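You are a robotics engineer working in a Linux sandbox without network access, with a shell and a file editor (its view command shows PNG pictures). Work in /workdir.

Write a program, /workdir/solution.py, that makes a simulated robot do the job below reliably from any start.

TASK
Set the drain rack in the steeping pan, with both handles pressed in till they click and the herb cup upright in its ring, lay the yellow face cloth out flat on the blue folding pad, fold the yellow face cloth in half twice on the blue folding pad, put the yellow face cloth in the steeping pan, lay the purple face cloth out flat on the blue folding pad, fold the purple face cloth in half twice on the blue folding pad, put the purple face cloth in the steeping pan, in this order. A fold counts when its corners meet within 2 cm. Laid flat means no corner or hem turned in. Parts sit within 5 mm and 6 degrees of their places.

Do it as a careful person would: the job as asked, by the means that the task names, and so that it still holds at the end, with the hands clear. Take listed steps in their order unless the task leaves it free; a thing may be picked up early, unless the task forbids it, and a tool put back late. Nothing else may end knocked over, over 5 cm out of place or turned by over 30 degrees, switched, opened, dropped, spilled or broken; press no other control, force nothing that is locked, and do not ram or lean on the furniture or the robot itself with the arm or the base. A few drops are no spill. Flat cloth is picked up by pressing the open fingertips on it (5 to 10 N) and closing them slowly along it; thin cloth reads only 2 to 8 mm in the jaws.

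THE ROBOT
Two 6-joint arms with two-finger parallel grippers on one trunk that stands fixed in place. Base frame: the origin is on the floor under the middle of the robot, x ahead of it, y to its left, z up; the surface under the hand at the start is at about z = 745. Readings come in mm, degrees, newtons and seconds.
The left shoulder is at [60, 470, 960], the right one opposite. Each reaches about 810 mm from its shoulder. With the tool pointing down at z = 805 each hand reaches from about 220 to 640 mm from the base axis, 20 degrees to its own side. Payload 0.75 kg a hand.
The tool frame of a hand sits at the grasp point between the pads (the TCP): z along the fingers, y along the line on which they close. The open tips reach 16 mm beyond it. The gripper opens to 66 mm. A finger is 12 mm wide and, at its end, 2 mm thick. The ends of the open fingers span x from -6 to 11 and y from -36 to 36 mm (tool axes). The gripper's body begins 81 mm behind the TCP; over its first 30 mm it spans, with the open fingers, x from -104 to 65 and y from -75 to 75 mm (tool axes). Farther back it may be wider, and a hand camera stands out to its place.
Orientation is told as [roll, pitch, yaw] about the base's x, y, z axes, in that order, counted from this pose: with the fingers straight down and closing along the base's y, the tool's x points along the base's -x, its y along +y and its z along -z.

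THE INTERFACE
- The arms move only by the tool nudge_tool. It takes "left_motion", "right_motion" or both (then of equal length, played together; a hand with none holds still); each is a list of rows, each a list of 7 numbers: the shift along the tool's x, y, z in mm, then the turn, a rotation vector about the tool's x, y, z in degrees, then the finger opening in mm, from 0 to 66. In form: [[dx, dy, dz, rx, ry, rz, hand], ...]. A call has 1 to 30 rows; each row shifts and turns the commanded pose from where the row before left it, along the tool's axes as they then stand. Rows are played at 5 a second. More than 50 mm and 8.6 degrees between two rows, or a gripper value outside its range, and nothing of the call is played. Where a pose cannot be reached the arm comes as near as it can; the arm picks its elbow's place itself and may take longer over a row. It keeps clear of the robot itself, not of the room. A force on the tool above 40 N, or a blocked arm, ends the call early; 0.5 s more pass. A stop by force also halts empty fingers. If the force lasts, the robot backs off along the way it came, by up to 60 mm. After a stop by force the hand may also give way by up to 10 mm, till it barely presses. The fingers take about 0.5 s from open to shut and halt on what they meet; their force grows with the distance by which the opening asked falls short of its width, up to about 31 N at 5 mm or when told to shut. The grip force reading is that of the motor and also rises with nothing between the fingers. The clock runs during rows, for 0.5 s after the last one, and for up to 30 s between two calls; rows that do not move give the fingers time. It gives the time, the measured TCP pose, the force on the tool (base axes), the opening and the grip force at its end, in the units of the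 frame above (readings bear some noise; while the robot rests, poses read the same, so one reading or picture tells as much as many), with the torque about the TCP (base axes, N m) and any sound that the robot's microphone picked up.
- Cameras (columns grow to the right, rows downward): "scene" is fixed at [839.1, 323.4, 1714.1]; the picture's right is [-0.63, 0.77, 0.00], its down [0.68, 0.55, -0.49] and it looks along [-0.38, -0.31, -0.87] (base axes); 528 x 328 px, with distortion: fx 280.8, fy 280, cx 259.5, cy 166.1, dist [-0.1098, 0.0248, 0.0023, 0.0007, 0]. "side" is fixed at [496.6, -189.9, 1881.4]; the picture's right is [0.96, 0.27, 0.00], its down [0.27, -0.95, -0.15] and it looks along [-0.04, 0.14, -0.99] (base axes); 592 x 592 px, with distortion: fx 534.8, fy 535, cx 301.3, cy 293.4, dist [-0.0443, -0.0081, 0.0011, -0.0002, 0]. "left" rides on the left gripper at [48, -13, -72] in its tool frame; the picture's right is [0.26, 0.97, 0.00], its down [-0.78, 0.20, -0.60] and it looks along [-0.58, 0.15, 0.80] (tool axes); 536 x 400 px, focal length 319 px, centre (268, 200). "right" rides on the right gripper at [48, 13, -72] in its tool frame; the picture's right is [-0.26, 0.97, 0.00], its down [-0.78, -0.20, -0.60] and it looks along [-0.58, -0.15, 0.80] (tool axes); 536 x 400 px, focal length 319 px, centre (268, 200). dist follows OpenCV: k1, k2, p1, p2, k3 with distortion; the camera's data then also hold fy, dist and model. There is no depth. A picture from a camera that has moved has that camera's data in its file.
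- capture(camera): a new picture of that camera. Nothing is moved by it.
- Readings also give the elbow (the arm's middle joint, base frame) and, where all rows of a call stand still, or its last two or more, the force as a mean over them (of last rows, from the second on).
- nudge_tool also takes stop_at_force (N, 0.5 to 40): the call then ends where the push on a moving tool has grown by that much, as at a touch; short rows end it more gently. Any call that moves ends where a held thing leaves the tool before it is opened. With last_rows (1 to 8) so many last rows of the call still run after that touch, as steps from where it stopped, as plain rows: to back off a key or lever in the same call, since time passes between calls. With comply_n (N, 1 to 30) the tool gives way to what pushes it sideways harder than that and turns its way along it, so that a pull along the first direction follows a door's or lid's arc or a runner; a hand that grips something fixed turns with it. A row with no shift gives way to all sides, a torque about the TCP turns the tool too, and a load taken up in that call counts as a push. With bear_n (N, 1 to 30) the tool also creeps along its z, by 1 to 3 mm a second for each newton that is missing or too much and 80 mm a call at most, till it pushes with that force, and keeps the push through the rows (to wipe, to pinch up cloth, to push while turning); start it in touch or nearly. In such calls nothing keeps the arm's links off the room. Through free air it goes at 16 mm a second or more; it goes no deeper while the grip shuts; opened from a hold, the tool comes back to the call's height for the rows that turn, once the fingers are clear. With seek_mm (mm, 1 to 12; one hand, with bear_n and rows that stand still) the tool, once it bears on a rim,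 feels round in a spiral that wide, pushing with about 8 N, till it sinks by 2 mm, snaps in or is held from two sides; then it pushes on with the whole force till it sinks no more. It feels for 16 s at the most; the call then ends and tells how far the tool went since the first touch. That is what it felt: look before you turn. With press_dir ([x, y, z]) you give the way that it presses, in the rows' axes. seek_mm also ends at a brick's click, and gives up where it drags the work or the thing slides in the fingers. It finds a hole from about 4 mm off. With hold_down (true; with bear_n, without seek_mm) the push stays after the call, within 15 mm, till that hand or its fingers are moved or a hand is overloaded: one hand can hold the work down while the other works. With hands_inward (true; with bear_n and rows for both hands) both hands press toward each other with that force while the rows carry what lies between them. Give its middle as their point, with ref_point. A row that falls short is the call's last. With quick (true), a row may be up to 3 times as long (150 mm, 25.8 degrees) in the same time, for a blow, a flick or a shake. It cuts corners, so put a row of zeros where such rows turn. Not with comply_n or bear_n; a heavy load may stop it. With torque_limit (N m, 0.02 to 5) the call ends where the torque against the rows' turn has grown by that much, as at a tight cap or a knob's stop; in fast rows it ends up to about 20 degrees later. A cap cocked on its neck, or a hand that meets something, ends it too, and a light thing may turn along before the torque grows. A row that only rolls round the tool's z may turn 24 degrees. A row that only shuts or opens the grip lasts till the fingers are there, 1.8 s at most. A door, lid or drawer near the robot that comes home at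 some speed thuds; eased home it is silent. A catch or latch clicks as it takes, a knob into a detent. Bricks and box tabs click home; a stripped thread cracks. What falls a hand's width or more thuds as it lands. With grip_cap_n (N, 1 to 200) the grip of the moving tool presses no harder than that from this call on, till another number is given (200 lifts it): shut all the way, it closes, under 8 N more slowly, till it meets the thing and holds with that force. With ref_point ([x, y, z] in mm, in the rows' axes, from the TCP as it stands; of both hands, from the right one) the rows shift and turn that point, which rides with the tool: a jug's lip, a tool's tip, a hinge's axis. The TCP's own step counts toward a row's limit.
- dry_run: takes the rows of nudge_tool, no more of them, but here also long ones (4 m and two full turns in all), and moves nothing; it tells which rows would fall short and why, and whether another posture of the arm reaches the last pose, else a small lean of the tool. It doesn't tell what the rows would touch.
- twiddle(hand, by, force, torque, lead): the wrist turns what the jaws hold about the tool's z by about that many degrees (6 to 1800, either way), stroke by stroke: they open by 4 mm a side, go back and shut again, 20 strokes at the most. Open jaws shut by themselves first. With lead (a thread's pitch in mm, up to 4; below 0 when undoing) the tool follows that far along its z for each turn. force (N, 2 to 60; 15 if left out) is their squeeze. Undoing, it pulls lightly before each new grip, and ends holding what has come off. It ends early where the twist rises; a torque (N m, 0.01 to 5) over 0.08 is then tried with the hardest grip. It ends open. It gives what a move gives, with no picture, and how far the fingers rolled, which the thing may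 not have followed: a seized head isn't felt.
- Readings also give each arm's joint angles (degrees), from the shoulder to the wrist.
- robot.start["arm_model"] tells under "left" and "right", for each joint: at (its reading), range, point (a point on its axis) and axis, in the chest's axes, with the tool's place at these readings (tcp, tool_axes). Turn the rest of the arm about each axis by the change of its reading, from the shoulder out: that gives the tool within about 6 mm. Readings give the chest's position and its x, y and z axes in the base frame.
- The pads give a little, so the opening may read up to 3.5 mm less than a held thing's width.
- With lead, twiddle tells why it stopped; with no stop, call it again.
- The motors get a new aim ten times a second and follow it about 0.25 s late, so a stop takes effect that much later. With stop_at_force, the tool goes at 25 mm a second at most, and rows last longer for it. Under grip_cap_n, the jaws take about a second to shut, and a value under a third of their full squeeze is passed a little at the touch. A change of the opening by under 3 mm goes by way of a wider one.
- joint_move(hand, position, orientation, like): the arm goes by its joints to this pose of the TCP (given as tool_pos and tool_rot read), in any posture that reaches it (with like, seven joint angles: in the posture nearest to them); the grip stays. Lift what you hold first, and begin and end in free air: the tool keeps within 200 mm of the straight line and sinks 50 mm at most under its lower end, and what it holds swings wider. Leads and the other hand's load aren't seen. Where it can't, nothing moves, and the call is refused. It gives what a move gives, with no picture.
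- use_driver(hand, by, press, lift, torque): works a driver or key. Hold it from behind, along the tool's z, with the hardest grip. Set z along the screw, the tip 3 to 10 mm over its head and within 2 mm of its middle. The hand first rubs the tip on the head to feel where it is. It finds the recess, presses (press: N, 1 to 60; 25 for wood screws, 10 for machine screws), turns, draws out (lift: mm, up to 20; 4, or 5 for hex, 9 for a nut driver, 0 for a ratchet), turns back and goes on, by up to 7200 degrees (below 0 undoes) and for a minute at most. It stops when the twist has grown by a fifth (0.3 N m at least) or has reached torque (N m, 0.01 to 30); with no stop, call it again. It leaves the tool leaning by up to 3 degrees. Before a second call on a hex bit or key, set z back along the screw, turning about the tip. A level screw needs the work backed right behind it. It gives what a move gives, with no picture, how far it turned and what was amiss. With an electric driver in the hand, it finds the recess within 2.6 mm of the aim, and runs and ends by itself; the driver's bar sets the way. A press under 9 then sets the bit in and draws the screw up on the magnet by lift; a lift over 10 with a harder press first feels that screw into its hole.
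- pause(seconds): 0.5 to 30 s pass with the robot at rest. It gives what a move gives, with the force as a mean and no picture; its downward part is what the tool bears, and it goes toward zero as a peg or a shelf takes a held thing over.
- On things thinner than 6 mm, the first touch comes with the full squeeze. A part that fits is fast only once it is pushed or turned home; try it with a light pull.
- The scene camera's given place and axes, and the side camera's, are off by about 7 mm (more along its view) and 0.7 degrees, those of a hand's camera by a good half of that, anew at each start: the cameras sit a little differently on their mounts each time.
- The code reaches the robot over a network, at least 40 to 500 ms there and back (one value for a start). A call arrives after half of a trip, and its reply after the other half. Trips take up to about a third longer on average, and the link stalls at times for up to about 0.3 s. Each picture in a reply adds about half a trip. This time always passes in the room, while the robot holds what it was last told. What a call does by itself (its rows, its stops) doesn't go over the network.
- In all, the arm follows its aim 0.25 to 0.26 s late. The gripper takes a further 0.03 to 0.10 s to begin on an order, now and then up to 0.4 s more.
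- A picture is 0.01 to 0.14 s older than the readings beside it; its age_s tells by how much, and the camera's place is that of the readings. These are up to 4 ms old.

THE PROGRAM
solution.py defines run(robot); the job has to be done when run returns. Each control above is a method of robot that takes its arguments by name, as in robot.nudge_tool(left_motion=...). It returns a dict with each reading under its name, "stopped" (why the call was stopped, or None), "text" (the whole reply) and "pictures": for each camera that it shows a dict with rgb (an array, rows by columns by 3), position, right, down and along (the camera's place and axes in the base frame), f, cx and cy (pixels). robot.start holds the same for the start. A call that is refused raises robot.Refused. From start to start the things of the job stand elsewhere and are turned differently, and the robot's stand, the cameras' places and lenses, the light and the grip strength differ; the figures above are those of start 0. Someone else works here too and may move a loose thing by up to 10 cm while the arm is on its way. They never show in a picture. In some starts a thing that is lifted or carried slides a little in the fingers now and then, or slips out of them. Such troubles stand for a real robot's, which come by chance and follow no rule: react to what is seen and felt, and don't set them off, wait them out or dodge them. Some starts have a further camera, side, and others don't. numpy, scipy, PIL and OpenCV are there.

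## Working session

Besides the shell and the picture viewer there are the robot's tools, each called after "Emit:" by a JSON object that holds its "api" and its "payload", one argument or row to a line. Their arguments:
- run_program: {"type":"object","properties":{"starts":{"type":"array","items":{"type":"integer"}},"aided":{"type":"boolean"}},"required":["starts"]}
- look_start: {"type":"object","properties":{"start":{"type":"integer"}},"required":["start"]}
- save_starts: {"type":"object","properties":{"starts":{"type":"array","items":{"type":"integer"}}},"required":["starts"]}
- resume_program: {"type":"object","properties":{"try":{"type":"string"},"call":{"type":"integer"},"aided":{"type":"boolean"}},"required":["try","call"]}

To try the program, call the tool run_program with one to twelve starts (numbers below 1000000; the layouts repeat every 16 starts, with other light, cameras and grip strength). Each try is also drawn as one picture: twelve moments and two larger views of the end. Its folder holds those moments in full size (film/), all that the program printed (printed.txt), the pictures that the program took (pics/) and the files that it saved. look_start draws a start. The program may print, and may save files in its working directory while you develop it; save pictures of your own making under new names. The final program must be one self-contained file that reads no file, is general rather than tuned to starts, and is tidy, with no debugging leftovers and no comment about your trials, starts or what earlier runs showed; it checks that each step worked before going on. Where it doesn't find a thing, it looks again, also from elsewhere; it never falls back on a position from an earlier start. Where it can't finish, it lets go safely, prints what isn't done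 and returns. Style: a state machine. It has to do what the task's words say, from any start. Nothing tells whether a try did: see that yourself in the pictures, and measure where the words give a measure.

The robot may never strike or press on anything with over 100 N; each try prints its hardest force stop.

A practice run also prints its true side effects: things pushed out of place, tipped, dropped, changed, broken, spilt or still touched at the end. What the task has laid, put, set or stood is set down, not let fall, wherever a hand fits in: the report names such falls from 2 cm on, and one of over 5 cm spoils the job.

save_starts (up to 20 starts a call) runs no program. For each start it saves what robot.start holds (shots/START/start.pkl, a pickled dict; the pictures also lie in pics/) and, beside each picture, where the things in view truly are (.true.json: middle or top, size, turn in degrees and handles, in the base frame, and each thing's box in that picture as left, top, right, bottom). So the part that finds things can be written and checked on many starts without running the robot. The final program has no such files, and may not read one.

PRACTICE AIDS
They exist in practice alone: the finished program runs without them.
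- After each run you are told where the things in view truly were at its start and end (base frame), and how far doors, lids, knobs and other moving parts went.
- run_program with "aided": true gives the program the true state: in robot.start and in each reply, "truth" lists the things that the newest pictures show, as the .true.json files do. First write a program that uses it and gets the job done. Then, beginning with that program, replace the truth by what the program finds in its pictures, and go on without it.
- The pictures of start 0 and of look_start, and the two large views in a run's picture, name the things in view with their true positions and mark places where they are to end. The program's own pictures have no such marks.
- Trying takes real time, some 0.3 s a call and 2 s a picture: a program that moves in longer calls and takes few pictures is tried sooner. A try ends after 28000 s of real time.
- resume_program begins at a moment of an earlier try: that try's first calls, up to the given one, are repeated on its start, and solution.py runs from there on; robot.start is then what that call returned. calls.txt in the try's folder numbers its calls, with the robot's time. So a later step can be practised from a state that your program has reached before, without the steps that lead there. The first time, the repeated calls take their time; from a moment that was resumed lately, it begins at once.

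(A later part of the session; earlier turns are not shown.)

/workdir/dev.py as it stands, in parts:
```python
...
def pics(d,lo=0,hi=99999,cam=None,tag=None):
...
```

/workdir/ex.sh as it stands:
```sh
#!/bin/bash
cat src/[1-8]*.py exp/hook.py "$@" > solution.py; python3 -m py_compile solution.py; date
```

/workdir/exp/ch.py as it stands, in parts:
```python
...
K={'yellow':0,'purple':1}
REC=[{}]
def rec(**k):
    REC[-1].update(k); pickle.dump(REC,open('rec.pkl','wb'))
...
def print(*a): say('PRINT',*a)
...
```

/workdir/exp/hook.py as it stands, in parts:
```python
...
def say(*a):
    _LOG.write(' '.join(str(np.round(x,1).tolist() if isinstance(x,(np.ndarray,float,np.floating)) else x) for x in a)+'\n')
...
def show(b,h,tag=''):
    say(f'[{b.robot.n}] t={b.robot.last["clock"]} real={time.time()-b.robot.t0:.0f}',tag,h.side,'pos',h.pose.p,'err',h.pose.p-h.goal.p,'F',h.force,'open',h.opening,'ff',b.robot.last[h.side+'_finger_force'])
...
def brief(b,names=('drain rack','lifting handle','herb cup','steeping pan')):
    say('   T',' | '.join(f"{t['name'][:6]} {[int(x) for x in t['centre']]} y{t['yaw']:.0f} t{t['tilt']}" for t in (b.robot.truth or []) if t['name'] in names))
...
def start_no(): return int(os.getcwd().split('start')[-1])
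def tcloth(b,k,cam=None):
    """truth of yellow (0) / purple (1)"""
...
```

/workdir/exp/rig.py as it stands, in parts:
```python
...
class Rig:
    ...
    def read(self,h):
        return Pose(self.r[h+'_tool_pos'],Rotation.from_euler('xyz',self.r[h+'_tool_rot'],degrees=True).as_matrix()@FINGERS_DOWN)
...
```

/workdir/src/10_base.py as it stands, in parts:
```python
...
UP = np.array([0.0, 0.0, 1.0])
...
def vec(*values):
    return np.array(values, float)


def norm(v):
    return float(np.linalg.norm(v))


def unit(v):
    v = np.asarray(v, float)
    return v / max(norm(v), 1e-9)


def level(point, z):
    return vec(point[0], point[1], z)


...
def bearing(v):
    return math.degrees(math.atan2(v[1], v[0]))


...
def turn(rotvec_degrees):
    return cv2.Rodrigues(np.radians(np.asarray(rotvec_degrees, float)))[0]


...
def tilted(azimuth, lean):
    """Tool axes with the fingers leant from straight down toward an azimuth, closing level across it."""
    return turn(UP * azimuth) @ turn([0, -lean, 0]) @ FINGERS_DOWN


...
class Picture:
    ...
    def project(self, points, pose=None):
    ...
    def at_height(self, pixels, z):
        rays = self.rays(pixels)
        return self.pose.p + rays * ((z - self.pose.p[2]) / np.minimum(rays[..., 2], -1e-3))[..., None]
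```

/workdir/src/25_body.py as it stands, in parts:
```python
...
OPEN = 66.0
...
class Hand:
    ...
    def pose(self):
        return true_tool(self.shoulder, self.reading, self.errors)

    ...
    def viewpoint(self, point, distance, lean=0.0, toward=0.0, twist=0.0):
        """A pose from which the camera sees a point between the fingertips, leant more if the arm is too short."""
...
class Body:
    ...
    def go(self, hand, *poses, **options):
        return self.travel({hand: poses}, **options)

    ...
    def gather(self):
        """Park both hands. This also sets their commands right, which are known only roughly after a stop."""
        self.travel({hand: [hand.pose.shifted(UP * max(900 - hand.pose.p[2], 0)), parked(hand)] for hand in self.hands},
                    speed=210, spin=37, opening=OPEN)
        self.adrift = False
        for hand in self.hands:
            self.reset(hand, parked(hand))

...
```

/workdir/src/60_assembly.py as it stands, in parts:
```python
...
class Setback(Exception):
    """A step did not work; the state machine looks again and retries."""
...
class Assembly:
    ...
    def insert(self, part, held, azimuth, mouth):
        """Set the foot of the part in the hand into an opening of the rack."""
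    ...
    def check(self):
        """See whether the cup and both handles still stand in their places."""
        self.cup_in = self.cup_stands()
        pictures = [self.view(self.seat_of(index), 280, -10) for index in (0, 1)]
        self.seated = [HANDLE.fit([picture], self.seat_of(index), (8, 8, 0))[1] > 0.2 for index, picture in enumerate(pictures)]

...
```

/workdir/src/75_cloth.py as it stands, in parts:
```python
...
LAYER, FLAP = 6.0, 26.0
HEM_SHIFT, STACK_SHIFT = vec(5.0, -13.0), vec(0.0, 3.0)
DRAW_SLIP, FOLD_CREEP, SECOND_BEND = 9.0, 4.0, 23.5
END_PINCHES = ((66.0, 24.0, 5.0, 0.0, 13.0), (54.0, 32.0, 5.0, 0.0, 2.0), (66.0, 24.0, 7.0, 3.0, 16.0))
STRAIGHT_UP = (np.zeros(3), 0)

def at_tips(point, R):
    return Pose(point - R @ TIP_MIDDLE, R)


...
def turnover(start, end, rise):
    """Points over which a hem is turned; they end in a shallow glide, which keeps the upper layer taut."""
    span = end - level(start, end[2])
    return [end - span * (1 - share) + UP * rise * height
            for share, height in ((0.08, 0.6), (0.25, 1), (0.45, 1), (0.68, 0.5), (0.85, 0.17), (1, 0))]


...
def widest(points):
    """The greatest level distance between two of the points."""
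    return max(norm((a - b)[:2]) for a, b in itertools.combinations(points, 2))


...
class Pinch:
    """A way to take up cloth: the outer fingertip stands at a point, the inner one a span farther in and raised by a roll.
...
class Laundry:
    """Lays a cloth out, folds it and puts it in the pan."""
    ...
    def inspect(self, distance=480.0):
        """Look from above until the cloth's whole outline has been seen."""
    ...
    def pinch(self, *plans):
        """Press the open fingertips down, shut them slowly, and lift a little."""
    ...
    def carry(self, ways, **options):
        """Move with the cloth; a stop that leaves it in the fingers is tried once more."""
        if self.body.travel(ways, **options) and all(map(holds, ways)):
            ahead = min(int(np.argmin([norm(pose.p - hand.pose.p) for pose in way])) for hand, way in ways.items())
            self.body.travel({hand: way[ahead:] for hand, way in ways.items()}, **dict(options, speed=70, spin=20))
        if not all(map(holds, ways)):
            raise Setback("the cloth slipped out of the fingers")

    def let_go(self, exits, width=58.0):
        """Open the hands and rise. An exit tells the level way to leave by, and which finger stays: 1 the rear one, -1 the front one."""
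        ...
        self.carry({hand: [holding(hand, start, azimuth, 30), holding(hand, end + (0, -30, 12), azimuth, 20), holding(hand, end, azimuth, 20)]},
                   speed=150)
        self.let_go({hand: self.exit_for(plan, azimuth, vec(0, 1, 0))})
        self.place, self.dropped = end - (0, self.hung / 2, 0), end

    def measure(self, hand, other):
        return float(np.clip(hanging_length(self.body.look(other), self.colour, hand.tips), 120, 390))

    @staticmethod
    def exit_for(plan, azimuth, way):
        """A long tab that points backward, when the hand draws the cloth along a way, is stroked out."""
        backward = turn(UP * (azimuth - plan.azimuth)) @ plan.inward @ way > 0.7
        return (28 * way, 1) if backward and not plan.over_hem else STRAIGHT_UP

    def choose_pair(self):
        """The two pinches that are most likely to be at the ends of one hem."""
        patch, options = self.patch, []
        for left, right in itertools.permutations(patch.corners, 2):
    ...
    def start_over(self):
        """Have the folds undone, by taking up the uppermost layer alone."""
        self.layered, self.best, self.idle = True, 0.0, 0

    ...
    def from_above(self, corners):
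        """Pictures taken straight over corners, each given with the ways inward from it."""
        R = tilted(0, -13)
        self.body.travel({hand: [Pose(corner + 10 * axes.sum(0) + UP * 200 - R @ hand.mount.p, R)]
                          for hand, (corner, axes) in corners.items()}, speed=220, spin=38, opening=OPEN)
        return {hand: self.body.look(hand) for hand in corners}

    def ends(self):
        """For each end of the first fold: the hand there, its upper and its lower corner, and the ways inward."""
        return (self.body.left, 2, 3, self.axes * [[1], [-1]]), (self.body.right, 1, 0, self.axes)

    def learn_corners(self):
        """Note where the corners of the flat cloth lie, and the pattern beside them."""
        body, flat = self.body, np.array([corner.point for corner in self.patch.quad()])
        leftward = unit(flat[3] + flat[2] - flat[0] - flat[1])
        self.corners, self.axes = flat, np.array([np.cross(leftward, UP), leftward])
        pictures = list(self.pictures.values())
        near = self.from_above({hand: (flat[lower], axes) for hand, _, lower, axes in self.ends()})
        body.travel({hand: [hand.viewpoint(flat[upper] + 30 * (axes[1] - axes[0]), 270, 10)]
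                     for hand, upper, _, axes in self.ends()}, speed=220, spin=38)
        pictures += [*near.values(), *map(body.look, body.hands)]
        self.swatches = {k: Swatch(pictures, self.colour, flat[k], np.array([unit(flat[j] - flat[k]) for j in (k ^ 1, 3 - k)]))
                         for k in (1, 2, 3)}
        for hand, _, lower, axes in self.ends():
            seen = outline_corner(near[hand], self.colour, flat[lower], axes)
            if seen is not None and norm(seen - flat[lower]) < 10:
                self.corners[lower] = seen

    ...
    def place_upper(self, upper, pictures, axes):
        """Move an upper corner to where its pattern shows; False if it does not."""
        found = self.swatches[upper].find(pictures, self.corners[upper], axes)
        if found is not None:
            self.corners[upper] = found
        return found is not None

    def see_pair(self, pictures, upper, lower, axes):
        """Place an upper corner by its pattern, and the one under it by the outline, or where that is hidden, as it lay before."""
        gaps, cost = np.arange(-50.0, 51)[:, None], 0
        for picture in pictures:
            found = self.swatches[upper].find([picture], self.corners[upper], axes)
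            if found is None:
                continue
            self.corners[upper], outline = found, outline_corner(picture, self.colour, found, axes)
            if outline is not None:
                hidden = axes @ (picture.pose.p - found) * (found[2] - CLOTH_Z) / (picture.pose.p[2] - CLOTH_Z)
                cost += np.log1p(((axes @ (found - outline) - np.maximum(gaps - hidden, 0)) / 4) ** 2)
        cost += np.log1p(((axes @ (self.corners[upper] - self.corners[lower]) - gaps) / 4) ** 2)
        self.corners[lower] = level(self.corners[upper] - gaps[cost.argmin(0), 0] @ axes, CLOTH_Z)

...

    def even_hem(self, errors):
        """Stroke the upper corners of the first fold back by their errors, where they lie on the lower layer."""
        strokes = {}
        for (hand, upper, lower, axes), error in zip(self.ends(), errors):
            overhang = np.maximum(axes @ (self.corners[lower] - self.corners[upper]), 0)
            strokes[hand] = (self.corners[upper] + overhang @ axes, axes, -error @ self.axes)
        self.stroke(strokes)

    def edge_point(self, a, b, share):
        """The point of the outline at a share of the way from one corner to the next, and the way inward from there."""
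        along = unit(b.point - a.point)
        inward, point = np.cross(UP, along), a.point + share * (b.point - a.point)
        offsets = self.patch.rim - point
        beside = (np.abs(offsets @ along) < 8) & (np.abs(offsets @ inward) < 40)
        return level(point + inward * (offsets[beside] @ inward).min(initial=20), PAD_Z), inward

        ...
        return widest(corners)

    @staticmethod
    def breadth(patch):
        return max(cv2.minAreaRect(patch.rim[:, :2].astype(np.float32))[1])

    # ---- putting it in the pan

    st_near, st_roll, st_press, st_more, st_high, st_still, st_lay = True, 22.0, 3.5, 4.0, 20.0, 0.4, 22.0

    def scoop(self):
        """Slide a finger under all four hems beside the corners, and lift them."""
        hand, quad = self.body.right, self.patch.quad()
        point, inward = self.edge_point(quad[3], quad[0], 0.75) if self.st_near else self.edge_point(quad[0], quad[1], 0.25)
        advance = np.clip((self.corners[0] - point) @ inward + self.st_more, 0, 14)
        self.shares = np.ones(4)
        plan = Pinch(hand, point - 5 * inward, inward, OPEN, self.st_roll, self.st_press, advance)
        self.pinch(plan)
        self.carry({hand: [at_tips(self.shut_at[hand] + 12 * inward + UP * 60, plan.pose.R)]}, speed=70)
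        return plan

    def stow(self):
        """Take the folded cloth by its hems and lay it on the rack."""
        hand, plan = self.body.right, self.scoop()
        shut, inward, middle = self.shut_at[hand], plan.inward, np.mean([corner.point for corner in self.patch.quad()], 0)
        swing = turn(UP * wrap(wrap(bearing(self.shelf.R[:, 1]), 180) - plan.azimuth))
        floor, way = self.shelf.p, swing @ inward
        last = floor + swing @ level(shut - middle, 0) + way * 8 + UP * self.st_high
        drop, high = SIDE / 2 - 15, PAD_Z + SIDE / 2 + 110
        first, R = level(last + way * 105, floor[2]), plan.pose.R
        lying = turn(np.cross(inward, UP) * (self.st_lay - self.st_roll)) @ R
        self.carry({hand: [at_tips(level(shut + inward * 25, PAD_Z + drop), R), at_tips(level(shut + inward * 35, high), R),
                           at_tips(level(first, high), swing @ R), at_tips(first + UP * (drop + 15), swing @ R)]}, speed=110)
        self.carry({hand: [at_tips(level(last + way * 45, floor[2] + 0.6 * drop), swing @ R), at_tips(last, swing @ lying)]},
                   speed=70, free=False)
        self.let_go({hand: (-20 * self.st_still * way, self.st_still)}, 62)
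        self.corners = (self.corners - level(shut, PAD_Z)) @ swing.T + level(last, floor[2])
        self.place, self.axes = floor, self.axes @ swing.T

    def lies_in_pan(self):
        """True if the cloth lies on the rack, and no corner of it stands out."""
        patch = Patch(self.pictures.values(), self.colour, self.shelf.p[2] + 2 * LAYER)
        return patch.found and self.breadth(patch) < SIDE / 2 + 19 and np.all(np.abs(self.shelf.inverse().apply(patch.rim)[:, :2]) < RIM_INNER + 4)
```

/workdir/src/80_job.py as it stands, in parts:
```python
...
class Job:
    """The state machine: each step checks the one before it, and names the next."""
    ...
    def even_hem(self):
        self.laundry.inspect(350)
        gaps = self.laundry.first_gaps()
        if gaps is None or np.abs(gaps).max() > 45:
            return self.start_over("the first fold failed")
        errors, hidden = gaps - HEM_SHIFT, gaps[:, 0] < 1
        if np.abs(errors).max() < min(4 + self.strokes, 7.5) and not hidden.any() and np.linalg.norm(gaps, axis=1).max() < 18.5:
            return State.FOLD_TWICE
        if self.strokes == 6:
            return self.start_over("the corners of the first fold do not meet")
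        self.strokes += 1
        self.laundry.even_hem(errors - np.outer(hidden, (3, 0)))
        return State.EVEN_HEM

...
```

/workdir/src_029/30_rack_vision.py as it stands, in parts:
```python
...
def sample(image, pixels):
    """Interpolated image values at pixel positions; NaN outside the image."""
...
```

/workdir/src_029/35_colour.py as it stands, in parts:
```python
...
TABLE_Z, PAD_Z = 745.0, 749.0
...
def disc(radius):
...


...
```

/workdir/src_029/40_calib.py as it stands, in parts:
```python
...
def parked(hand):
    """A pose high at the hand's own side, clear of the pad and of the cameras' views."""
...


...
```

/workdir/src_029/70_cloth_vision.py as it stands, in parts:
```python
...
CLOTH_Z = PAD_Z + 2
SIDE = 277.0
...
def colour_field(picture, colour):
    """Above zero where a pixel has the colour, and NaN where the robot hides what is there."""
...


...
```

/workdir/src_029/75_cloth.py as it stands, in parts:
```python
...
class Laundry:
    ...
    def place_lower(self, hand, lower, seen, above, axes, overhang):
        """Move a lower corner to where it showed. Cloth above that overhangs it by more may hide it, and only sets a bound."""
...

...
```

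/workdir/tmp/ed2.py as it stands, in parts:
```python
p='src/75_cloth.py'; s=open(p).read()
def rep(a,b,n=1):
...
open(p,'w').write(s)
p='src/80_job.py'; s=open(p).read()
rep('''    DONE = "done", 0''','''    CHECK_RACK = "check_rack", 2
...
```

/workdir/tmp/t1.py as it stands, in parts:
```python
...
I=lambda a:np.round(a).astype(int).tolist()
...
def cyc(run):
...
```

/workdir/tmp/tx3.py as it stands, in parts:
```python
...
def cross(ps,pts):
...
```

```bash
cd /workdir; cp -r src src_034
cat > src/72_weave.py <<'E'


# ---------------------------------------------------------------- finding the corners of a folded cloth

SWATCH, SEARCH = 24, 40


def hem_offsets(picture, field, starts, inward):
    """How far inward from each start the cloth begins, for those starts where that shows."""
    across = np.arange(-36, 36, 0.5)
    values = sample(field, picture.project(starts[:, None] + across[:, None] * inward))
    first = np.argmax(ndimage.minimum_filter1d(np.nan_to_num(values), 5, origin=-2) > 0, 1)
    return across[first[(first > 4) & (values[np.arange(len(starts)), first - 4] < 0)]]


def outline_corner(picture, colour, guess, axes, reach=(np.arange(6, 25, 3), np.arange(6, 25, 3))):
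    """Where a picture shows the outline's corner, near a guess and at its height; each hem is sought that far from it."""
    field = colour_field(picture, colour)
    for _ in range(3):
        for (inward, hem), along in zip((axes, axes[::-1]), reach):
            offsets = hem_offsets(picture, field, guess + along[:, None] * hem, inward)
            if 2 * len(offsets) < len(along):
                return None
            guess = guess + inward * np.median(offsets)
    return guess


def lower_corner(picture, colour, guess, axes):
    """The outline's corner where the lowest layer may stand out by no more than a narrow strip along its near hem."""
    return outline_corner(picture, colour, level(guess, CLOTH_Z + 2), axes, (np.arange(6, 19, 3), vec(2.5, 3, 3.5)))


def pattern(picture, cloth, middle, axes, half):
    """The cloth's mottle on a level grid of millimetres; zero where the picture shows something else."""
    steps = np.arange(-half, half + 1.0)
    pixels = picture.project(middle + np.dstack(np.meshgrid(steps, steps)) @ axes)
    shown = cv2.erode((sample(cloth, pixels) > 0.3).astype(np.uint8), disc(4)).astype(np.float32)
    bright = np.log(np.nan_to_num(sample(picture.rgb, pixels)).sum(-1) + 8).astype(np.float32)
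    fine, coarse = (cv2.GaussianBlur(bright * shown, (0, 0), blur) / (cv2.GaussianBlur(shown, (0, 0), blur) + 1e-4)
                    for blur in (1.0, 4.0))
    mottle = (fine - coarse) * shown
    return np.tanh(mottle / (3 * np.abs(mottle).sum() / (shown.sum() + 1) + 1e-4)).astype(np.float32)


class Swatch:
    """The pattern at some insets from one corner of a flat cloth. It shows on both faces; axes run along the two hems."""

    def __init__(self, pictures, colour, corner, axes, insets=((28, 28),)):
        self.colour, self.inset, self.patterns = colour, np.mean(insets, 0), []
        for picture in pictures:
            seen = outline_corner(picture, colour, corner, axes)
            for inset in np.array(insets) if seen is not None else ():
                known = pattern(picture, colour_field(picture, colour), seen + inset @ axes, axes, SWATCH + 10)[10:-10, 10:-10]
                if np.mean(known != 0) > 0.65:
                    self.patterns.append((inset, known))

    def find(self, pictures, guess, axes):
        """Where the corner lies now, near a guess and at its height; None if the pattern does not show there."""
        matches, middle = [(0, None)], guess + self.inset @ axes
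        for picture in pictures:
            cloth = colour_field(picture, self.colour)
            for angle in range(-12, 13, 2):
                turned = axes @ turn(UP * angle).T
                around = pattern(picture, cloth, middle, turned, SWATCH + SEARCH)
                for inset, known in self.patterns:
                    _, score, _, at = cv2.minMaxLoc(cv2.matchTemplate(around, known, cv2.TM_CCORR_NORMED))
                    matches.append((score, middle + (vec(*at) - SEARCH - inset) @ turned))
        self.score, corner = max(matches, key=lambda match: match[0])
        return corner if self.score > 0.34 else None
E
cat > tmp/ed.py <<'E'
import re
p='src/75_cloth.py'; s=open(p).read()
def cut(a,b,new):
    global s
    i=s.index(a); j=s.index(b,i) if b else len(s); s=s[:i]+new+s[j:]
def rep(a,b):
    global s
    assert s.count(a)==1,(a,s.count(a)); s=s.replace(a,b)
cut('HEM_SHIFT, STACK_SHIFT','STRAIGHT_UP','''HEM_SHIFT, STACK_SHIFT = vec(5.0, -15.0), vec(3.0, 2.0)
DRAW_SLIP, FOLD_CREEP, SECOND_BEND = 8.0, 2.5, 19.0
END_PINCHES = ((66.0, 24.0, 5.0, 0.0), (66.0, 24.0, 7.0, 3.0), (54.0, 32.0, 5.0, 0.0))
''')
rep('''"""Pictures taken straight over corners, each given with the ways inward from it."""''','''"""Pictures taken steeply down on near corners, each given with the ways inward from it."""''')
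rep('corner + 10 * axes.sum(0) + UP * 200','corner + vec(-35, 5) @ axes + UP * 200')
cut('        self.swatches = {k: Swatch','        for hand, _, lower, axes in self.ends():\n            seen','''        hems = [np.array([unit(flat[j] - flat[k]) for j in (k ^ 1, 3 - k)]) for k in range(4)]
        self.swatches = {k: Swatch(pictures, self.colour, flat[k], hems[k]) for k in (1, 2, 3)}
        self.beside_fold = Swatch(pictures, self.colour, flat[3], hems[3], ((28, 78), (28, 95)))
''')
cut('    def see_pair(','    def even_hem(','''    def place_lower(self, lower, upper, pictures, axes):
        """Move a lower corner to where it shows best in front of the upper one; False if that hides it."""
        corners, sights = self.corners, [(5.0, None)]
        for picture in pictures:
            seen = lower_corner(picture, self.colour, corners[lower], axes)
            if seen is not None:
                sights.append((axes[0] @ (picture.at_height(picture.project(corners[upper]), seen[2]) - seen), seen))
        seen = max(sights, key=lambda sight: sight[0])[1]
        corners[lower] = corners[lower] + axes[0] * max(axes[0] @ (corners[upper] - corners[lower]) - 2, 0) if seen is None else seen
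        return seen is not None

    def first_gaps(self):
        """How far the left and the right upper corner lie off the lower ones, away and leftward, and which lower ones show."""
        corners, shown = self.corners, []
        for _, upper, lower, axes in self.ends():
            corners[upper] = level(corners[lower] + (HEM_SHIFT + (5, 0)) @ self.axes, CLOTH_Z + 12)
            self.place_upper(upper, self.pictures.values(), axes)
        above = self.from_above({hand: (corners[upper], axes) for hand, upper, _, axes in self.ends()})
        for hand, upper, lower, axes in self.ends():
            pictures = [above[hand], self.pictures.get(hand, above[hand])]
            if not (self.place_upper(upper, pictures[:1], axes) or self.place_upper(upper, pictures[1:], axes)):
                return None, None
            shown.append(self.place_lower(lower, upper, pictures, axes))
        return np.array([self.axes @ (corners[upper] - corners[lower]) for _, upper, lower, _ in self.ends()]), np.array(shown)

''')
cut('    def edge_point(','    @staticmethod\n    def breadth','''    def edge_point(self, point, inward):
        """Where a line through a point first meets the outline, on its way inward."""
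        offsets = self.patch.rim - point
        beside = (np.abs(offsets @ np.cross(inward, UP)) < 8) & (np.abs(offsets @ inward) < 40)
        return level(point + inward * (offsets[beside] @ inward).min(initial=20), PAD_Z)

    f_roll, f_short, f_high, f_shift, f_lean = 26, 16.0, 32.0, STACK_SHIFT, 12

    def take_end(self):
        """Pinch both layers in the middle of the strip's left end."""
        hand, inward = self.body.left, -self.axes[1]
        point = self.edge_point(self.corners[3] + 0.23 * SIDE * self.axes[0], inward)
        plan = Pinch(hand, point - 4 * inward, inward, *END_PINCHES[self.rejects % len(END_PINCHES)], leans=[self.f_lean])
        self.rejects += 1
        self.pinch(plan)
        if not 3.0 < hand.opening < 7.8:
            raise Setback("the pinch did not catch just the two layers")
        self.rejects = 0
        return plan

    def watch_end(self):
        """Bring the right camera to the strip's right end, and place the two corners there."""
        hand, corners, before = self.body.right, self.corners, self.corners[1].copy()
        self.body.go(hand, hand.viewpoint(before + (5, 35) @ self.axes, 310, -3), speed=220, spin=38, opening=OPEN)
        pictures = [self.body.look(hand)]
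        found = self.place_upper(1, pictures, self.axes)
        corners[0] += corners[1] - before - DRAW_SLIP * self.axes[1]
        if found:
            self.place_lower(0, 1, pictures, self.axes)

    def fold_twice(self):
        """Draw the strip to where the left hand reaches all of it, and lay its left end on the right one."""
        hand, plan, corners, (away, leftward) = self.body.left, self.take_end(), self.corners, self.axes
        draw = leftward * np.clip(-85 - corners[1][1], 22, 130)
        start, flap = self.shut_at[hand] + draw, 18 if hand.opening < 5.6 else 42
        self.carry({hand: [at_tips(start + UP * 24, plan.pose.R)]}, speed=70, free=False)
        corners += draw
        self.watch_end()
        corners[1] -= FOLD_CREEP * leftward
        beside = away @ (start - corners[3])
        inner = vec(away @ (corners[2] - corners[3]), leftward @ (corners[0] - corners[1]) - SECOND_BEND)
        aim = level(corners[:2].mean(0) + (self.f_shift - inner / 2) @ self.axes, CLOTH_Z + 3 * LAYER + 2)
        end = level(aim + away * (beside - 2) + leftward * (flap + self.f_short), PAD_Z + self.f_high)
        R = turn(away * -self.f_roll) @ tilted(bearing(away), plan.lean)
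        self.carry({hand: [at_tips(point, R) for point in turnover(start, end, 55)]}, speed=90, free=False)
        corners[3] = aim + leftward * self.guide(aim, end, R)
        corners[2] = corners[3] + inner @ self.axes
        self.body.go(self.body.right, parked(self.body.right), speed=220, spin=38)
        self.let_go({hand: (-leftward, 1)})
        self.place = corners[1] + (away + leftward) * SIDE / 4

    def guide(self, aim, point, R):
        """Draw the held end on until the pattern beside the fold says that its corner will fall on the aim; tells what it lacks."""
        hand, (away, leftward), short = self.body.left, self.axes, self.f_short
        for look in range(5):
            seen = self.beside_fold.find([self.body.look(self.body.right)], level(aim + short * leftward, PAD_Z + 24), self.axes)
            short = short if seen is None else leftward @ (seen - aim)
            if -5 < short < 2 or look == 4:
                break
            step, before = np.clip(0.9 * short, -15, 25), hand.tips
            point = point + leftward * (leftward @ (before - point) - step)
            self.carry({hand: [at_tips(point, R)]}, speed=40, free=False)
            short -= leftward @ (before - hand.tips)
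        return short

    def second_gap(self):
        """The greatest distance between the four corners. The hidden ones lie as the fold left them, and fill the outline."""
        hand, corners, axes, before = self.body.right, self.corners, self.axes, self.corners[3].copy()
        if self.breadth(self.patch) > SIDE / 2 + 30:
            return math.inf
        self.place_upper(3, self.pictures.values(), axes)
        picture = self.from_above({hand: (corners[3], axes)})[hand]
        if not self.place_upper(3, [picture], axes):
            return math.inf
        corners[2] += corners[3] - before
        outline = self.outline = outline_corner(picture, self.colour, corners[3] - UP * LAYER, axes, [np.arange(16, 35, 3)] * 2)
        if outline is None:
            return math.inf
        for axis in axes:
            inside = (corners - outline) @ axis
            shifts = np.maximum(-inside[1:3], 0)
            shifts[inside[1:3].argmin()] -= max(inside.min() - 2, 0)
            corners[1:3] += shifts[:, None] * axis
        return widest(corners)

''')
cut('    st_near, st_roll','        self.carry({hand: [at_tips(self.shut_at','''    st_beside, st_roll, st_press, st_more, st_high, st_still, st_lay, st_push = 20.0, 20.0, 3.5, 4.0, 20.0, 0.4, 20.0, 0.0

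    def scoop(self):
        """Slide a finger under all four near hems beside the corners, and lift them."""
        hand, (inward, leftward) = self.body.right, self.axes
        innermost = max(self.corners[0], self.corners[3], key=lambda corner: corner @ leftward)
        point = self.edge_point(innermost + self.st_beside * leftward, inward)
        advance = np.clip((self.corners[0] - point) @ inward + self.st_more, 0, 14)
        plan = Pinch(hand, point - 5 * inward, inward, OPEN, self.st_roll, self.st_press, advance)
        self.pinch(plan)
''')
rep('''at_tips(last, swing @ lying)]},
                   speed=70, free=False)''','''at_tips(last, swing @ lying),
                           at_tips(last + way * self.st_push, swing @ lying)]}, speed=70, free=False)''')
open(p,'w').write(s)
p='src/80_job.py'; s=open(p).read()
rep('gaps = self.laundry.first_gaps()','gaps, shown = self.laundry.first_gaps()')
rep('errors, hidden = gaps - HEM_SHIFT, gaps[:, 0] < 1','errors = gaps - HEM_SHIFT')
rep('and not hidden.any() and np.linalg.norm(gaps, axis=1).max() < 18.5','and shown.all() and np.linalg.norm(gaps, axis=1).max() < 19.5')
rep('np.outer(hidden, (3, 0))','np.outer(~shown, (3, 0))')
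open(p,'w').write(s)
E
./py tmp/ed.py; grep -n "def at_height" -A8 src/10_base.py; grep -n "def project" -A14 src/10_base.py; grep -n "shares" src/*.py; cat exp/hook.py | sed -n 1,118p | cut -c1-220 | head -70
```

```text
119:    def at_height(self, pixels, z):
120-        rays = self.rays(pixels)
121-        return self.pose.p + rays * ((z - self.pose.p[2]) / np.minimum(rays[..., 2], -1e-3))[..., None]
101:    def project(self, points, pose=None):
102-        pose = pose or self.pose
103-        q = (np.asarray(points, float) - pose.p) @ pose.R
104-        xy = q[..., :2] / np.maximum(q[..., 2:], 1.0)
105-        if self.dist.any():
106-            k1, k2, p1, p2, k3 = self.dist
107-            x, y = xy[..., 0], xy[..., 1]
108-            r2 = np.minimum(x * x + y * y, 2.0)
109-            gain = 1 + r2 * (k1 + r2 * (k2 + r2 * k3))
110-            xy = np.stack([x * gain + 2 * p1 * x * y + p2 * (r2 + 2 * x * x),
111-                           y * gain + p1 * (r2 + 2 * y * y) + 2 * p2 * x * y], -1)
112-        return xy * np.diag(self.K)[:2] + self.K[:2, 2]
113-
114-    def rays(self, pixels):
115-        pixels = np.asarray(pixels, float)

import pickle, time, json, os, sys
_LOG=open('dev.log','w',buffering=1)
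def say(*a):
    _LOG.write(' '.join(str(np.round(x,1).tolist() if isinstance(x,(np.ndarray,float,np.floating)) else x) for x in a)+'\n')
class Spy:
    def __init__(self,robot):
        self._r=robot; self.start=robot.start; self.Refused=robot.Refused; self.n=0; self.last=robot.start; self.t0=time.time()
    def __getattr__(self,name):
        def f(**kw):
            r=getattr(self._r,name)(**kw); self.n+=1
            if 'clock' in r: self.last=r
            self.truth=r.get('truth',getattr(self,'truth',None))
            extra=[l for l in r['text'].split('\n') if l!=r.get('stopped') and not l.startswith(('left_','right_','chest','clock','right joints','left joints','taken','stops so far'))]
            if extra or r.get('stopped'): say('   #',self.n,name,r.get('clock'),r.get('stopped'),extra)
            return r
        return f
_look=Body.look; _np=[0]
def _look2(self,source,tag=''):
    p=_look(self,source); _np[0]+=1; p.n=self.robot.n
    os.makedirs('P',exist_ok=True)
    d=dict(rgb=cv2.imencode('.png',p.rgb)[1],p=p.pose.p,R=p.pose.R,K=p.K,dist=p.dist,cam=source if isinstance(source,str) else source.side,tag=tag or getattr(self,'tag',''),truth=self.robot.truth,balls=p.balls,
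           hands={h.side:dict(p=h.pose.p,R=h.pose.R,rp=h.reading.p,rR=h.reading.R,opening=h.opening,errors=h.errors,mp=h.mount.p,mR=h.mount.R) for h in self.hands},clock=self.robot.last['clock'],real=time.time()-self.rob
    pickle.dump(d,open('P/%04d.pkl'%self.robot.n,'wb'))
    return p
Body.look=_look2
def things(b,name): return [t for t in (b.robot.truth or b.robot.start['truth']) if t['name']==name]
def show(b,h,tag=''):
    say(f'[{b.robot.n}] t={b.robot.last["clock"]} real={time.time()-b.robot.t0:.0f}',tag,h.side,'pos',h.pose.p,'err',h.pose.p-h.goal.p,'F',h.force,'open',h.opening,'ff',b.robot.last[h.side+'_finger_force'])
def full_calib(b):
    for h in b.hands: b.reset(h,parked(h))
    rack=Pose(rough_pad(b.look('scene')),np.eye(3)); S=[]
    for h in (b.right,b.left):
        s,rack=gather_sights(b,h,rack); S+=s; b.go(h,parked(h),speed=200,spin=36)
    t=time.time(); ok=calibrate(b.hands,S); rack=S[-1][1].pose@S[-1][2]; say('calib',ok,len(S),time.time()-t,rack.p,rotvec(rack.R))
    rel=np.array([[ring_relief(p,p.pose@r),ring_relief(p,p.pose@r@HALF_TURN)] for _,p,r in S]); say((rel*100).round().T)
    for h in b.hands: say(h.errors)
    b.sights=S
    return rack if np.nanmedian(rel[:,0])>np.nanmedian(rel[:,1]) else rack@HALF_TURN
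def cloth(b,k):
    return sorted(things(b,'face cloth'),key=lambda t:t['centre'][0])[k]
def tip_pose(point,R): return Pose(point-R@TIP_MIDDLE,R)
def brief(b,names=('drain rack','lifting handle','herb cup','steeping pan')):
    say('   T',' | '.join(f"{t['name'][:6]} {[int(x) for x in t['centre']]} y{t['yaw']:.0f} t{t['tilt']}" for t in (b.robot.truth or []) if t['name'] in names))
def traced(cls,*names):
    for n in names:
        def mk(f,n):
            def g(self,*a,**k):
                b=getattr(self,'body',self); old=getattr(b,'tag',''); b.tag=n; say(f'> {n} [{b.robot.n}] t={b.robot.last["clock"]} real={time.time()-b.robot.t0:.0f}')
                try: return f(self,*a,**k)
                except Setback as e: say('SETBACK',n,e); raise
                finally: b.tag=old
            return g
        setattr(cls,n,mk(getattr(cls,n),n))
def logged(name,fmt=lambda r:r):
    f=globals()[name]
    def g(*a,**k):
        r=f(*a,**k); x=fmt(r); say('   ',name,*(x if isinstance(x,tuple) else (x,))); return r
    globals()[name]=g
def assemble(b,rack):
    A=Assembly(b,rack)
    for _,p,r in b.sights: A.see_rack(p)
    fresh=False; bad=0
    for k in range(10):
        try:
            if not fresh: A.survey(); fresh=True; say(*A.knobs,A.cup,A.pan.p)
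            if not any(A.seated): A.fit_handle()
            elif not A.in_pan: A.set_rack(); say('rack',A.rack.p,rotvec(A.rack.R),'pan',A.pan.p,rotvec(A.pan.R))
            elif not all(A.seated): A.fit_handle()
            else: A.fit_cup(); break
```

```bash
cd /workdir; cat > exp/c13.py <<'E'
SN=start_no() if 'start' in os.getcwd() else 0
DICE=np.random.default_rng(SN)
pick=lambda c:c[DICE.integers(len(c))]
Laundry.cap=(200,12)[SN%2]
def variant(W):
    v=dict(st_beside=pick((13,28)),st_more=pick((0,6)),st_lay=pick((8,20)),st_high=pick((13,21)),st_push=pick((0,10)),f_roll=pick((24,32)),f_lean=pick((3,12,12)),f_high=32)
    v['cap']=W.cap; W.__dict__.update(v); return v
def tc(W):
    t=tcloth(W.body,K[W.colour])
    return None if t is None or getattr(W,'ix',None) is None else np.array(t['own_corners'])[W.ix]-W.off
def note(W,kind,**k):
    c=tc(W); REC[-1].setdefault('ev',[]).append(dict(kind=kind,n=W.body.robot.n,true=c,est=W.corners.copy(),axes=W.axes,**k)); rec()
    if c is not None: say('  N',kind,'err',(W.corners-c)[:,:2].round().astype(int),'true',(c-c[0])[1:,:2].round().astype(int),'wide',int(widest(c)),int(widest(W.corners)))
def after(name,f):
    g=getattr(Laundry,name)
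    def h(W,*a):
        r=g(W,*a); f(W,r,*a); return r
    setattr(Laundry,name,h)
after('learn_corners',lambda W,r:note(W,'flat'))
after('first_gaps',lambda W,r:note(W,'hem',r=r[0],shown=r[1]))
_sg=Laundry.second_gap
def sg2(W):
    before=W.corners.copy(); r=_sg(W); note(W,'stack',r=r,before=before,outline=getattr(W,'outline',None),breadth=W.breadth(W.patch)); c=tc(W)
    return 0 if c is not None and widest(c)<30 and r<99 else r
Laundry.second_gap=sg2
after('watch_end',lambda W,r:note(W,'mid'))
_guide=Laundry.guide
def guide2(W,aim,point,R):
    f=W.beside_fold.find
    def find(*a):
        r=f(*a); note(W,'held',found=r,aim=aim,tips=W.body.left.tips,score=W.beside_fold.score); say('  G',r if r is None else r-aim,round(W.beside_fold.score,2)); return r
    W.beside_fold.find=find
    try: return _guide(W,aim,point,R)
    finally: W.beside_fold.find=f
Laundry.guide=guide2
_stroke=Laundry.stroke
def stroke2(W,S):
    W.stroked={}
    try: _stroke(W,S)
    finally:
        for h,L in W.stroked.items(): say('  K',h.side[0],'want',S[h][2][:2],'z',L[0][0][2]-PAD_Z,*[x for p,F in L for x in((p-L[0][0]).round(),F.round())])
        REC[-1].setdefault('ev',[]).append(dict(kind='stroke',layers=2,**{h.side[0]:dict(want=S[h][2],path=L) for h,L in W.stroked.items()})); rec()
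Laundry.stroke=stroke2
def scooped(W,plan):
    h=W.body.right; W.body.look(h,'lifted'); note(W,'scoop',shut=W.shut_at[h],jaw=h.opening,adv=plan.advance,spot=plan.spot,inward=plan.inward,v=(W.st_beside,W.st_more,W.st_lay,W.st_high,W.st_push),tips=h.tips)
after('scoop',scooped)
def panned(W,r):
    note(W,'pan0',ok=r); say('  PAN',r)
    W.from_above({W.body.right:(W.corners[3],W.axes)}); note(W,'pan1')
after('lies_in_pan',panned)
_cc=Job.check_cloth; FORCED=[]
def check_cloth(J):
    W=J.laundry
    if W.colour=='purple':
        W.inspect(400); ok=W.lies_in_pan(); FORCED.append(W.colour)
        if ok and len(FORCED)<2:
            J.body.gather(); A=J.assembly; A.check(); say('CHECK',A.cup_in,A.seated,'t',J.body.robot.last['clock'],int(time.time()-J.body.robot.t0)); J.body.look(J.body.fixed[-1]); brief(J.body); J.visits.clear()
        return J.start_over('forced' if ok else 'not in pan')
    return _cc(J)
Job.check_cloth=check_cloth
LIMIT=2700
E
./ex.sh exp/ch.py exp/c13.py; cat tmp/f2.py | head -60
```

```text
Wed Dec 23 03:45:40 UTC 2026
from dev import *
for f in sorted(glob.glob('/workdir/src/[2-9]*.py')): exec(open(f).read())
from fake import *
import time,dv
Swatch.find=lambda s,P,g,ax:g
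for pad in((495,5),(445,55),(445,-95)):
    f,b,W=setup(pad); px,py=pad; my=py+np.clip(15-py,0,25); nx=np.clip(300,px-169,px-155); W.shelf=W.shelf.shifted(UP*10)
    def do(name,poly,fn,d=480):
        f.poly=poly; W.place=vec(*np.mean(poly,0),749); n=f.n
        try: f.stat={}; W.inspect(d); t1=f.t; k=f.n-n; r=fn()
        except Setback as e: print('SETBACK',e); r=None
        print(pad,name,k,len(W.patch.unseen),f'{f.t-t1:.0f}s',{k:(v[0],v[1]-n) for k,v in f.stat.items()},r if r is None else np.round(r).tolist())
    do('fold1',rect(nx+137,my,275,275,0),W.fold_once)
    do('gaps',rect(nx+69,my,137,275,0),W.first_gaps,350)
    do('even',rect(nx+69,my,137,275,0),lambda:W.even_hem(vec(10,5,12,-4).reshape(2,2)),350)
    do('fold2',rect(nx+69,my,137,275,0),W.fold_twice,350); y=W.corners[1][1]+70
    do('gap2',rect(nx+69,y,137,140,0),W.second_gap,350)
    c=W.corners.copy(),W.axes.copy()
    for W.st_near,W.st_lay in((0,22),(0,40),(1,22),(1,40)):
        W.corners,W.axes=c; do('stow',rect(nx+69,y,137,140,0),W.stow,350)
    do('pan',rect(px+50,py-335,137,140,0),W.lies_in_pan,400)
```

```bash
cd /workdir; sed -i "s/do('gaps',rect(nx+69,my,137,275,0),W.first_gaps,350)/do('gaps',rect(nx+69,my,137,275,0),lambda:W.first_gaps()[0],350)/; s/for W.st_near,W.st_lay in((0,22),(0,40),(1,22),(1,40)):/for W.st_beside,W.st_lay,W.st_push in((13,8,10),(28,20,0)):/; s/for pad in((495,5),(445,55),(445,-95)):/for pad,Laundry.f_lean,Laundry.f_roll in(((495,5),3,24),((445,55),12,32),((445,-95),12,24)):/" tmp/f2.py; timeout 300 ./py tmp/f2.py 2>&1 | cut -c1-200
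cat > tmp/x12.py <<'E'
import sys; sys.path.insert(0,'tmp')
from t1 import *
from dv import *
k=0
for r in cyc('034'):
    E=r.get('ev',[]); H=[e for e in E if e['kind']=='held']; S=[e for e in E if e['kind']=='stack']
    if not H or not S or S[0]['true'] is None: continue
    col=r['colour']; t=S[0]['true']; ax=H[-1]['axes']
    F=[e for e in E if e['kind']=='flat'][0]; FP=pics(r['dir'],r['looks'][0]['n'][0],F['n'],['left','right']); flat=F['est']
    sw=Swatch(FP,col,flat[3],np.array([unit(flat[2]-flat[3]),unit(flat[0]-flat[3])]),((28,78),(28,95))); s=f"{r['start']}{col[0]} {len(sw.patterns)}"
    for e in(H[0],H[-1]):
        p=pics(r['dir'],e['n']-1,e['n'],['right'])[-1]; f=sw.find([p],level(e['aim'],773),ax); s+=f" {sw.score:.2f} {None if f is None else I(ax@(f-t[3]))}"
    print(s)
E
timeout 400 ./py tmp/x12.py | paste - -
```

```text
(495, 5) fold1 1 0 27s {'gap': (67, 11), 'margin': (1, 11), 'clear': (-5, 8)} None
(495, 5) gaps 1 0 4s {'gap': (79, 1), 'margin': (22, 1), 'clear': (68, 2)} [[9.0, -15.0], [10.0, -15.0]]
(495, 5) even 1 0 9s {'gap': (-1, 2), 'margin': (31, 6), 'clear': (13, 6)} None
(495, 5) fold2 1 0 30s {'gap': (34, 12), 'margin': (1, 14), 'clear': (-3, 6)} None
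(495, 5) gap2 1 0 3s {'gap': (85, 2), 'margin': (19, 1), 'clear': (99, 1)} 13.0
(495, 5) stow 1 0 31s {'gap': (85, 1), 'margin': (4, 6), 'clear': (1, 6)} None
(495, 5) stow 1 0 31s {'gap': (136, 1), 'margin': (6, 6), 'clear': (-3, 14)} None
(495, 5) pan 3 0 0s {'gap': (482, 1), 'margin': (40, 1), 'clear': (70, 1)} 1.0
(445, 55) fold1 1 1 28s {'gap': (70, 11), 'margin': (-5, 12), 'clear': (-5, 8)} None
(445, 55) gaps 1 0 4s {'gap': (80, 1), 'margin': (21, 1), 'clear': (68, 2)} [[9.0, -15.0], [9.0, -14.0]]
(445, 55) even 1 0 9s {'gap': (-5, 2), 'margin': (23, 6), 'clear': (13, 6)} None
(445, 55) fold2 1 0 30s {'gap': (29, 1), 'margin': (-10, 6), 'clear': (-3, 6)} None
(445, 55) gap2 1 0 3s {'gap': (73, 2), 'margin': (21, 1), 'clear': (77, 2)} 18.0
(445, 55) stow 1 0 30s {'gap': (73, 1), 'margin': (4, 8), 'clear': (1, 6)} None
(445, 55) stow 1 0 30s {'gap': (117, 1), 'margin': (6, 6), 'clear': (-3, 14)} None
(445, 55) pan 3 0 0s {'gap': (414, 1), 'margin': (36, 3), 'clear': (68, 1)} 1.0
(445, -95) fold1 1 2 28s {'gap': (69, 11), 'margin': (-9, 11), 'clear': (-5, 8)} None
(445, -95) gaps 1 0 4s {'gap': (78, 1), 'margin': (20, 1), 'clear': (68, 2)} [[10.0, -16.0], [10.0, -16.0]]
(445, -95) even 1 0 9s {'gap': (-5, 2), 'margin': (20, 6), 'clear': (13, 6)} None
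(445, -95) fold2 1 0 32s {'gap': (23, 12), 'margin': (-8, 9), 'clear': (-3, 6)} None
(445, -95) gap2 1 0 3s {'gap': (81, 2), 'margin': (33, 1), 'clear': (99, 1)} 13.0
(445, -95) stow 1 0 31s {'gap': (81, 1), 'margin': (2, 6), 'clear': (1, 6)} None
(445, -95) stow 1 0 32s {'gap': (119, 1), 'margin': (4, 6), 'clear': (-3, 14)} None
(445, -95) pan 3 0 0s {'gap': (561, 1), 'margin': (29, 2), 'clear': (70, 1)} 1.0
108y 4 0.48 [-11, 8] 0.57 [-6, 0]	109y 4 0.58 [-5, 3] 0.59 [-4, -2]
109p 6 0.69 [-7, 28] 0.70 [-9, -3]	110y 4 0.64 [-4, 6] 0.62 [-5, -3]
110y 4 0.53 [-9, 11] 0.56 [-9, -2]	111y 4 0.36 [-11, 6] 0.32 None
112y 4 0.78 [-3, 10] 0.80 [-3, -1]	112y 4 0.68 [0, 1] 0.72 [-5, -2]
112p 4 0.60 [-10, 16] 0.46 [-5, -1]	112p 6 0.60 [-8, 12] 0.63 [-8, -1]
112p 4 0.49 [-31, 16] 0.46 [-17, -1]	114y 6 0.65 [21, -8] 0.41 [-2, 1]
114y 4 0.68 [-8, 11] 0.63 [-9, -1]	114y 4 0.69 [-5, 12] 0.70 [-6, -1]
115y 4 0.57 [-4, 8] 0.59 [-1, 0]	115p 4 0.75 [-11, 4] 0.74 [-7, -2]
115p 6 0.61 [-14, 8] 0.58 [-11, 1]	116y 6 0.78 [-22, -4] 0.63 [-16, -5]
117y 4 0.53 [-5, 8] 0.47 [-4, 2]	117y 4 0.68 [-12, 4] 0.67 [-5, -3]
118y 4 0.59 [-6, 10] 0.62 [-7, -2]	119y 4 0.69 [-8, 9] 0.68 [-8, 3]
119y 4 0.71 [-10, 14] 0.76 [-13, 2]	
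```

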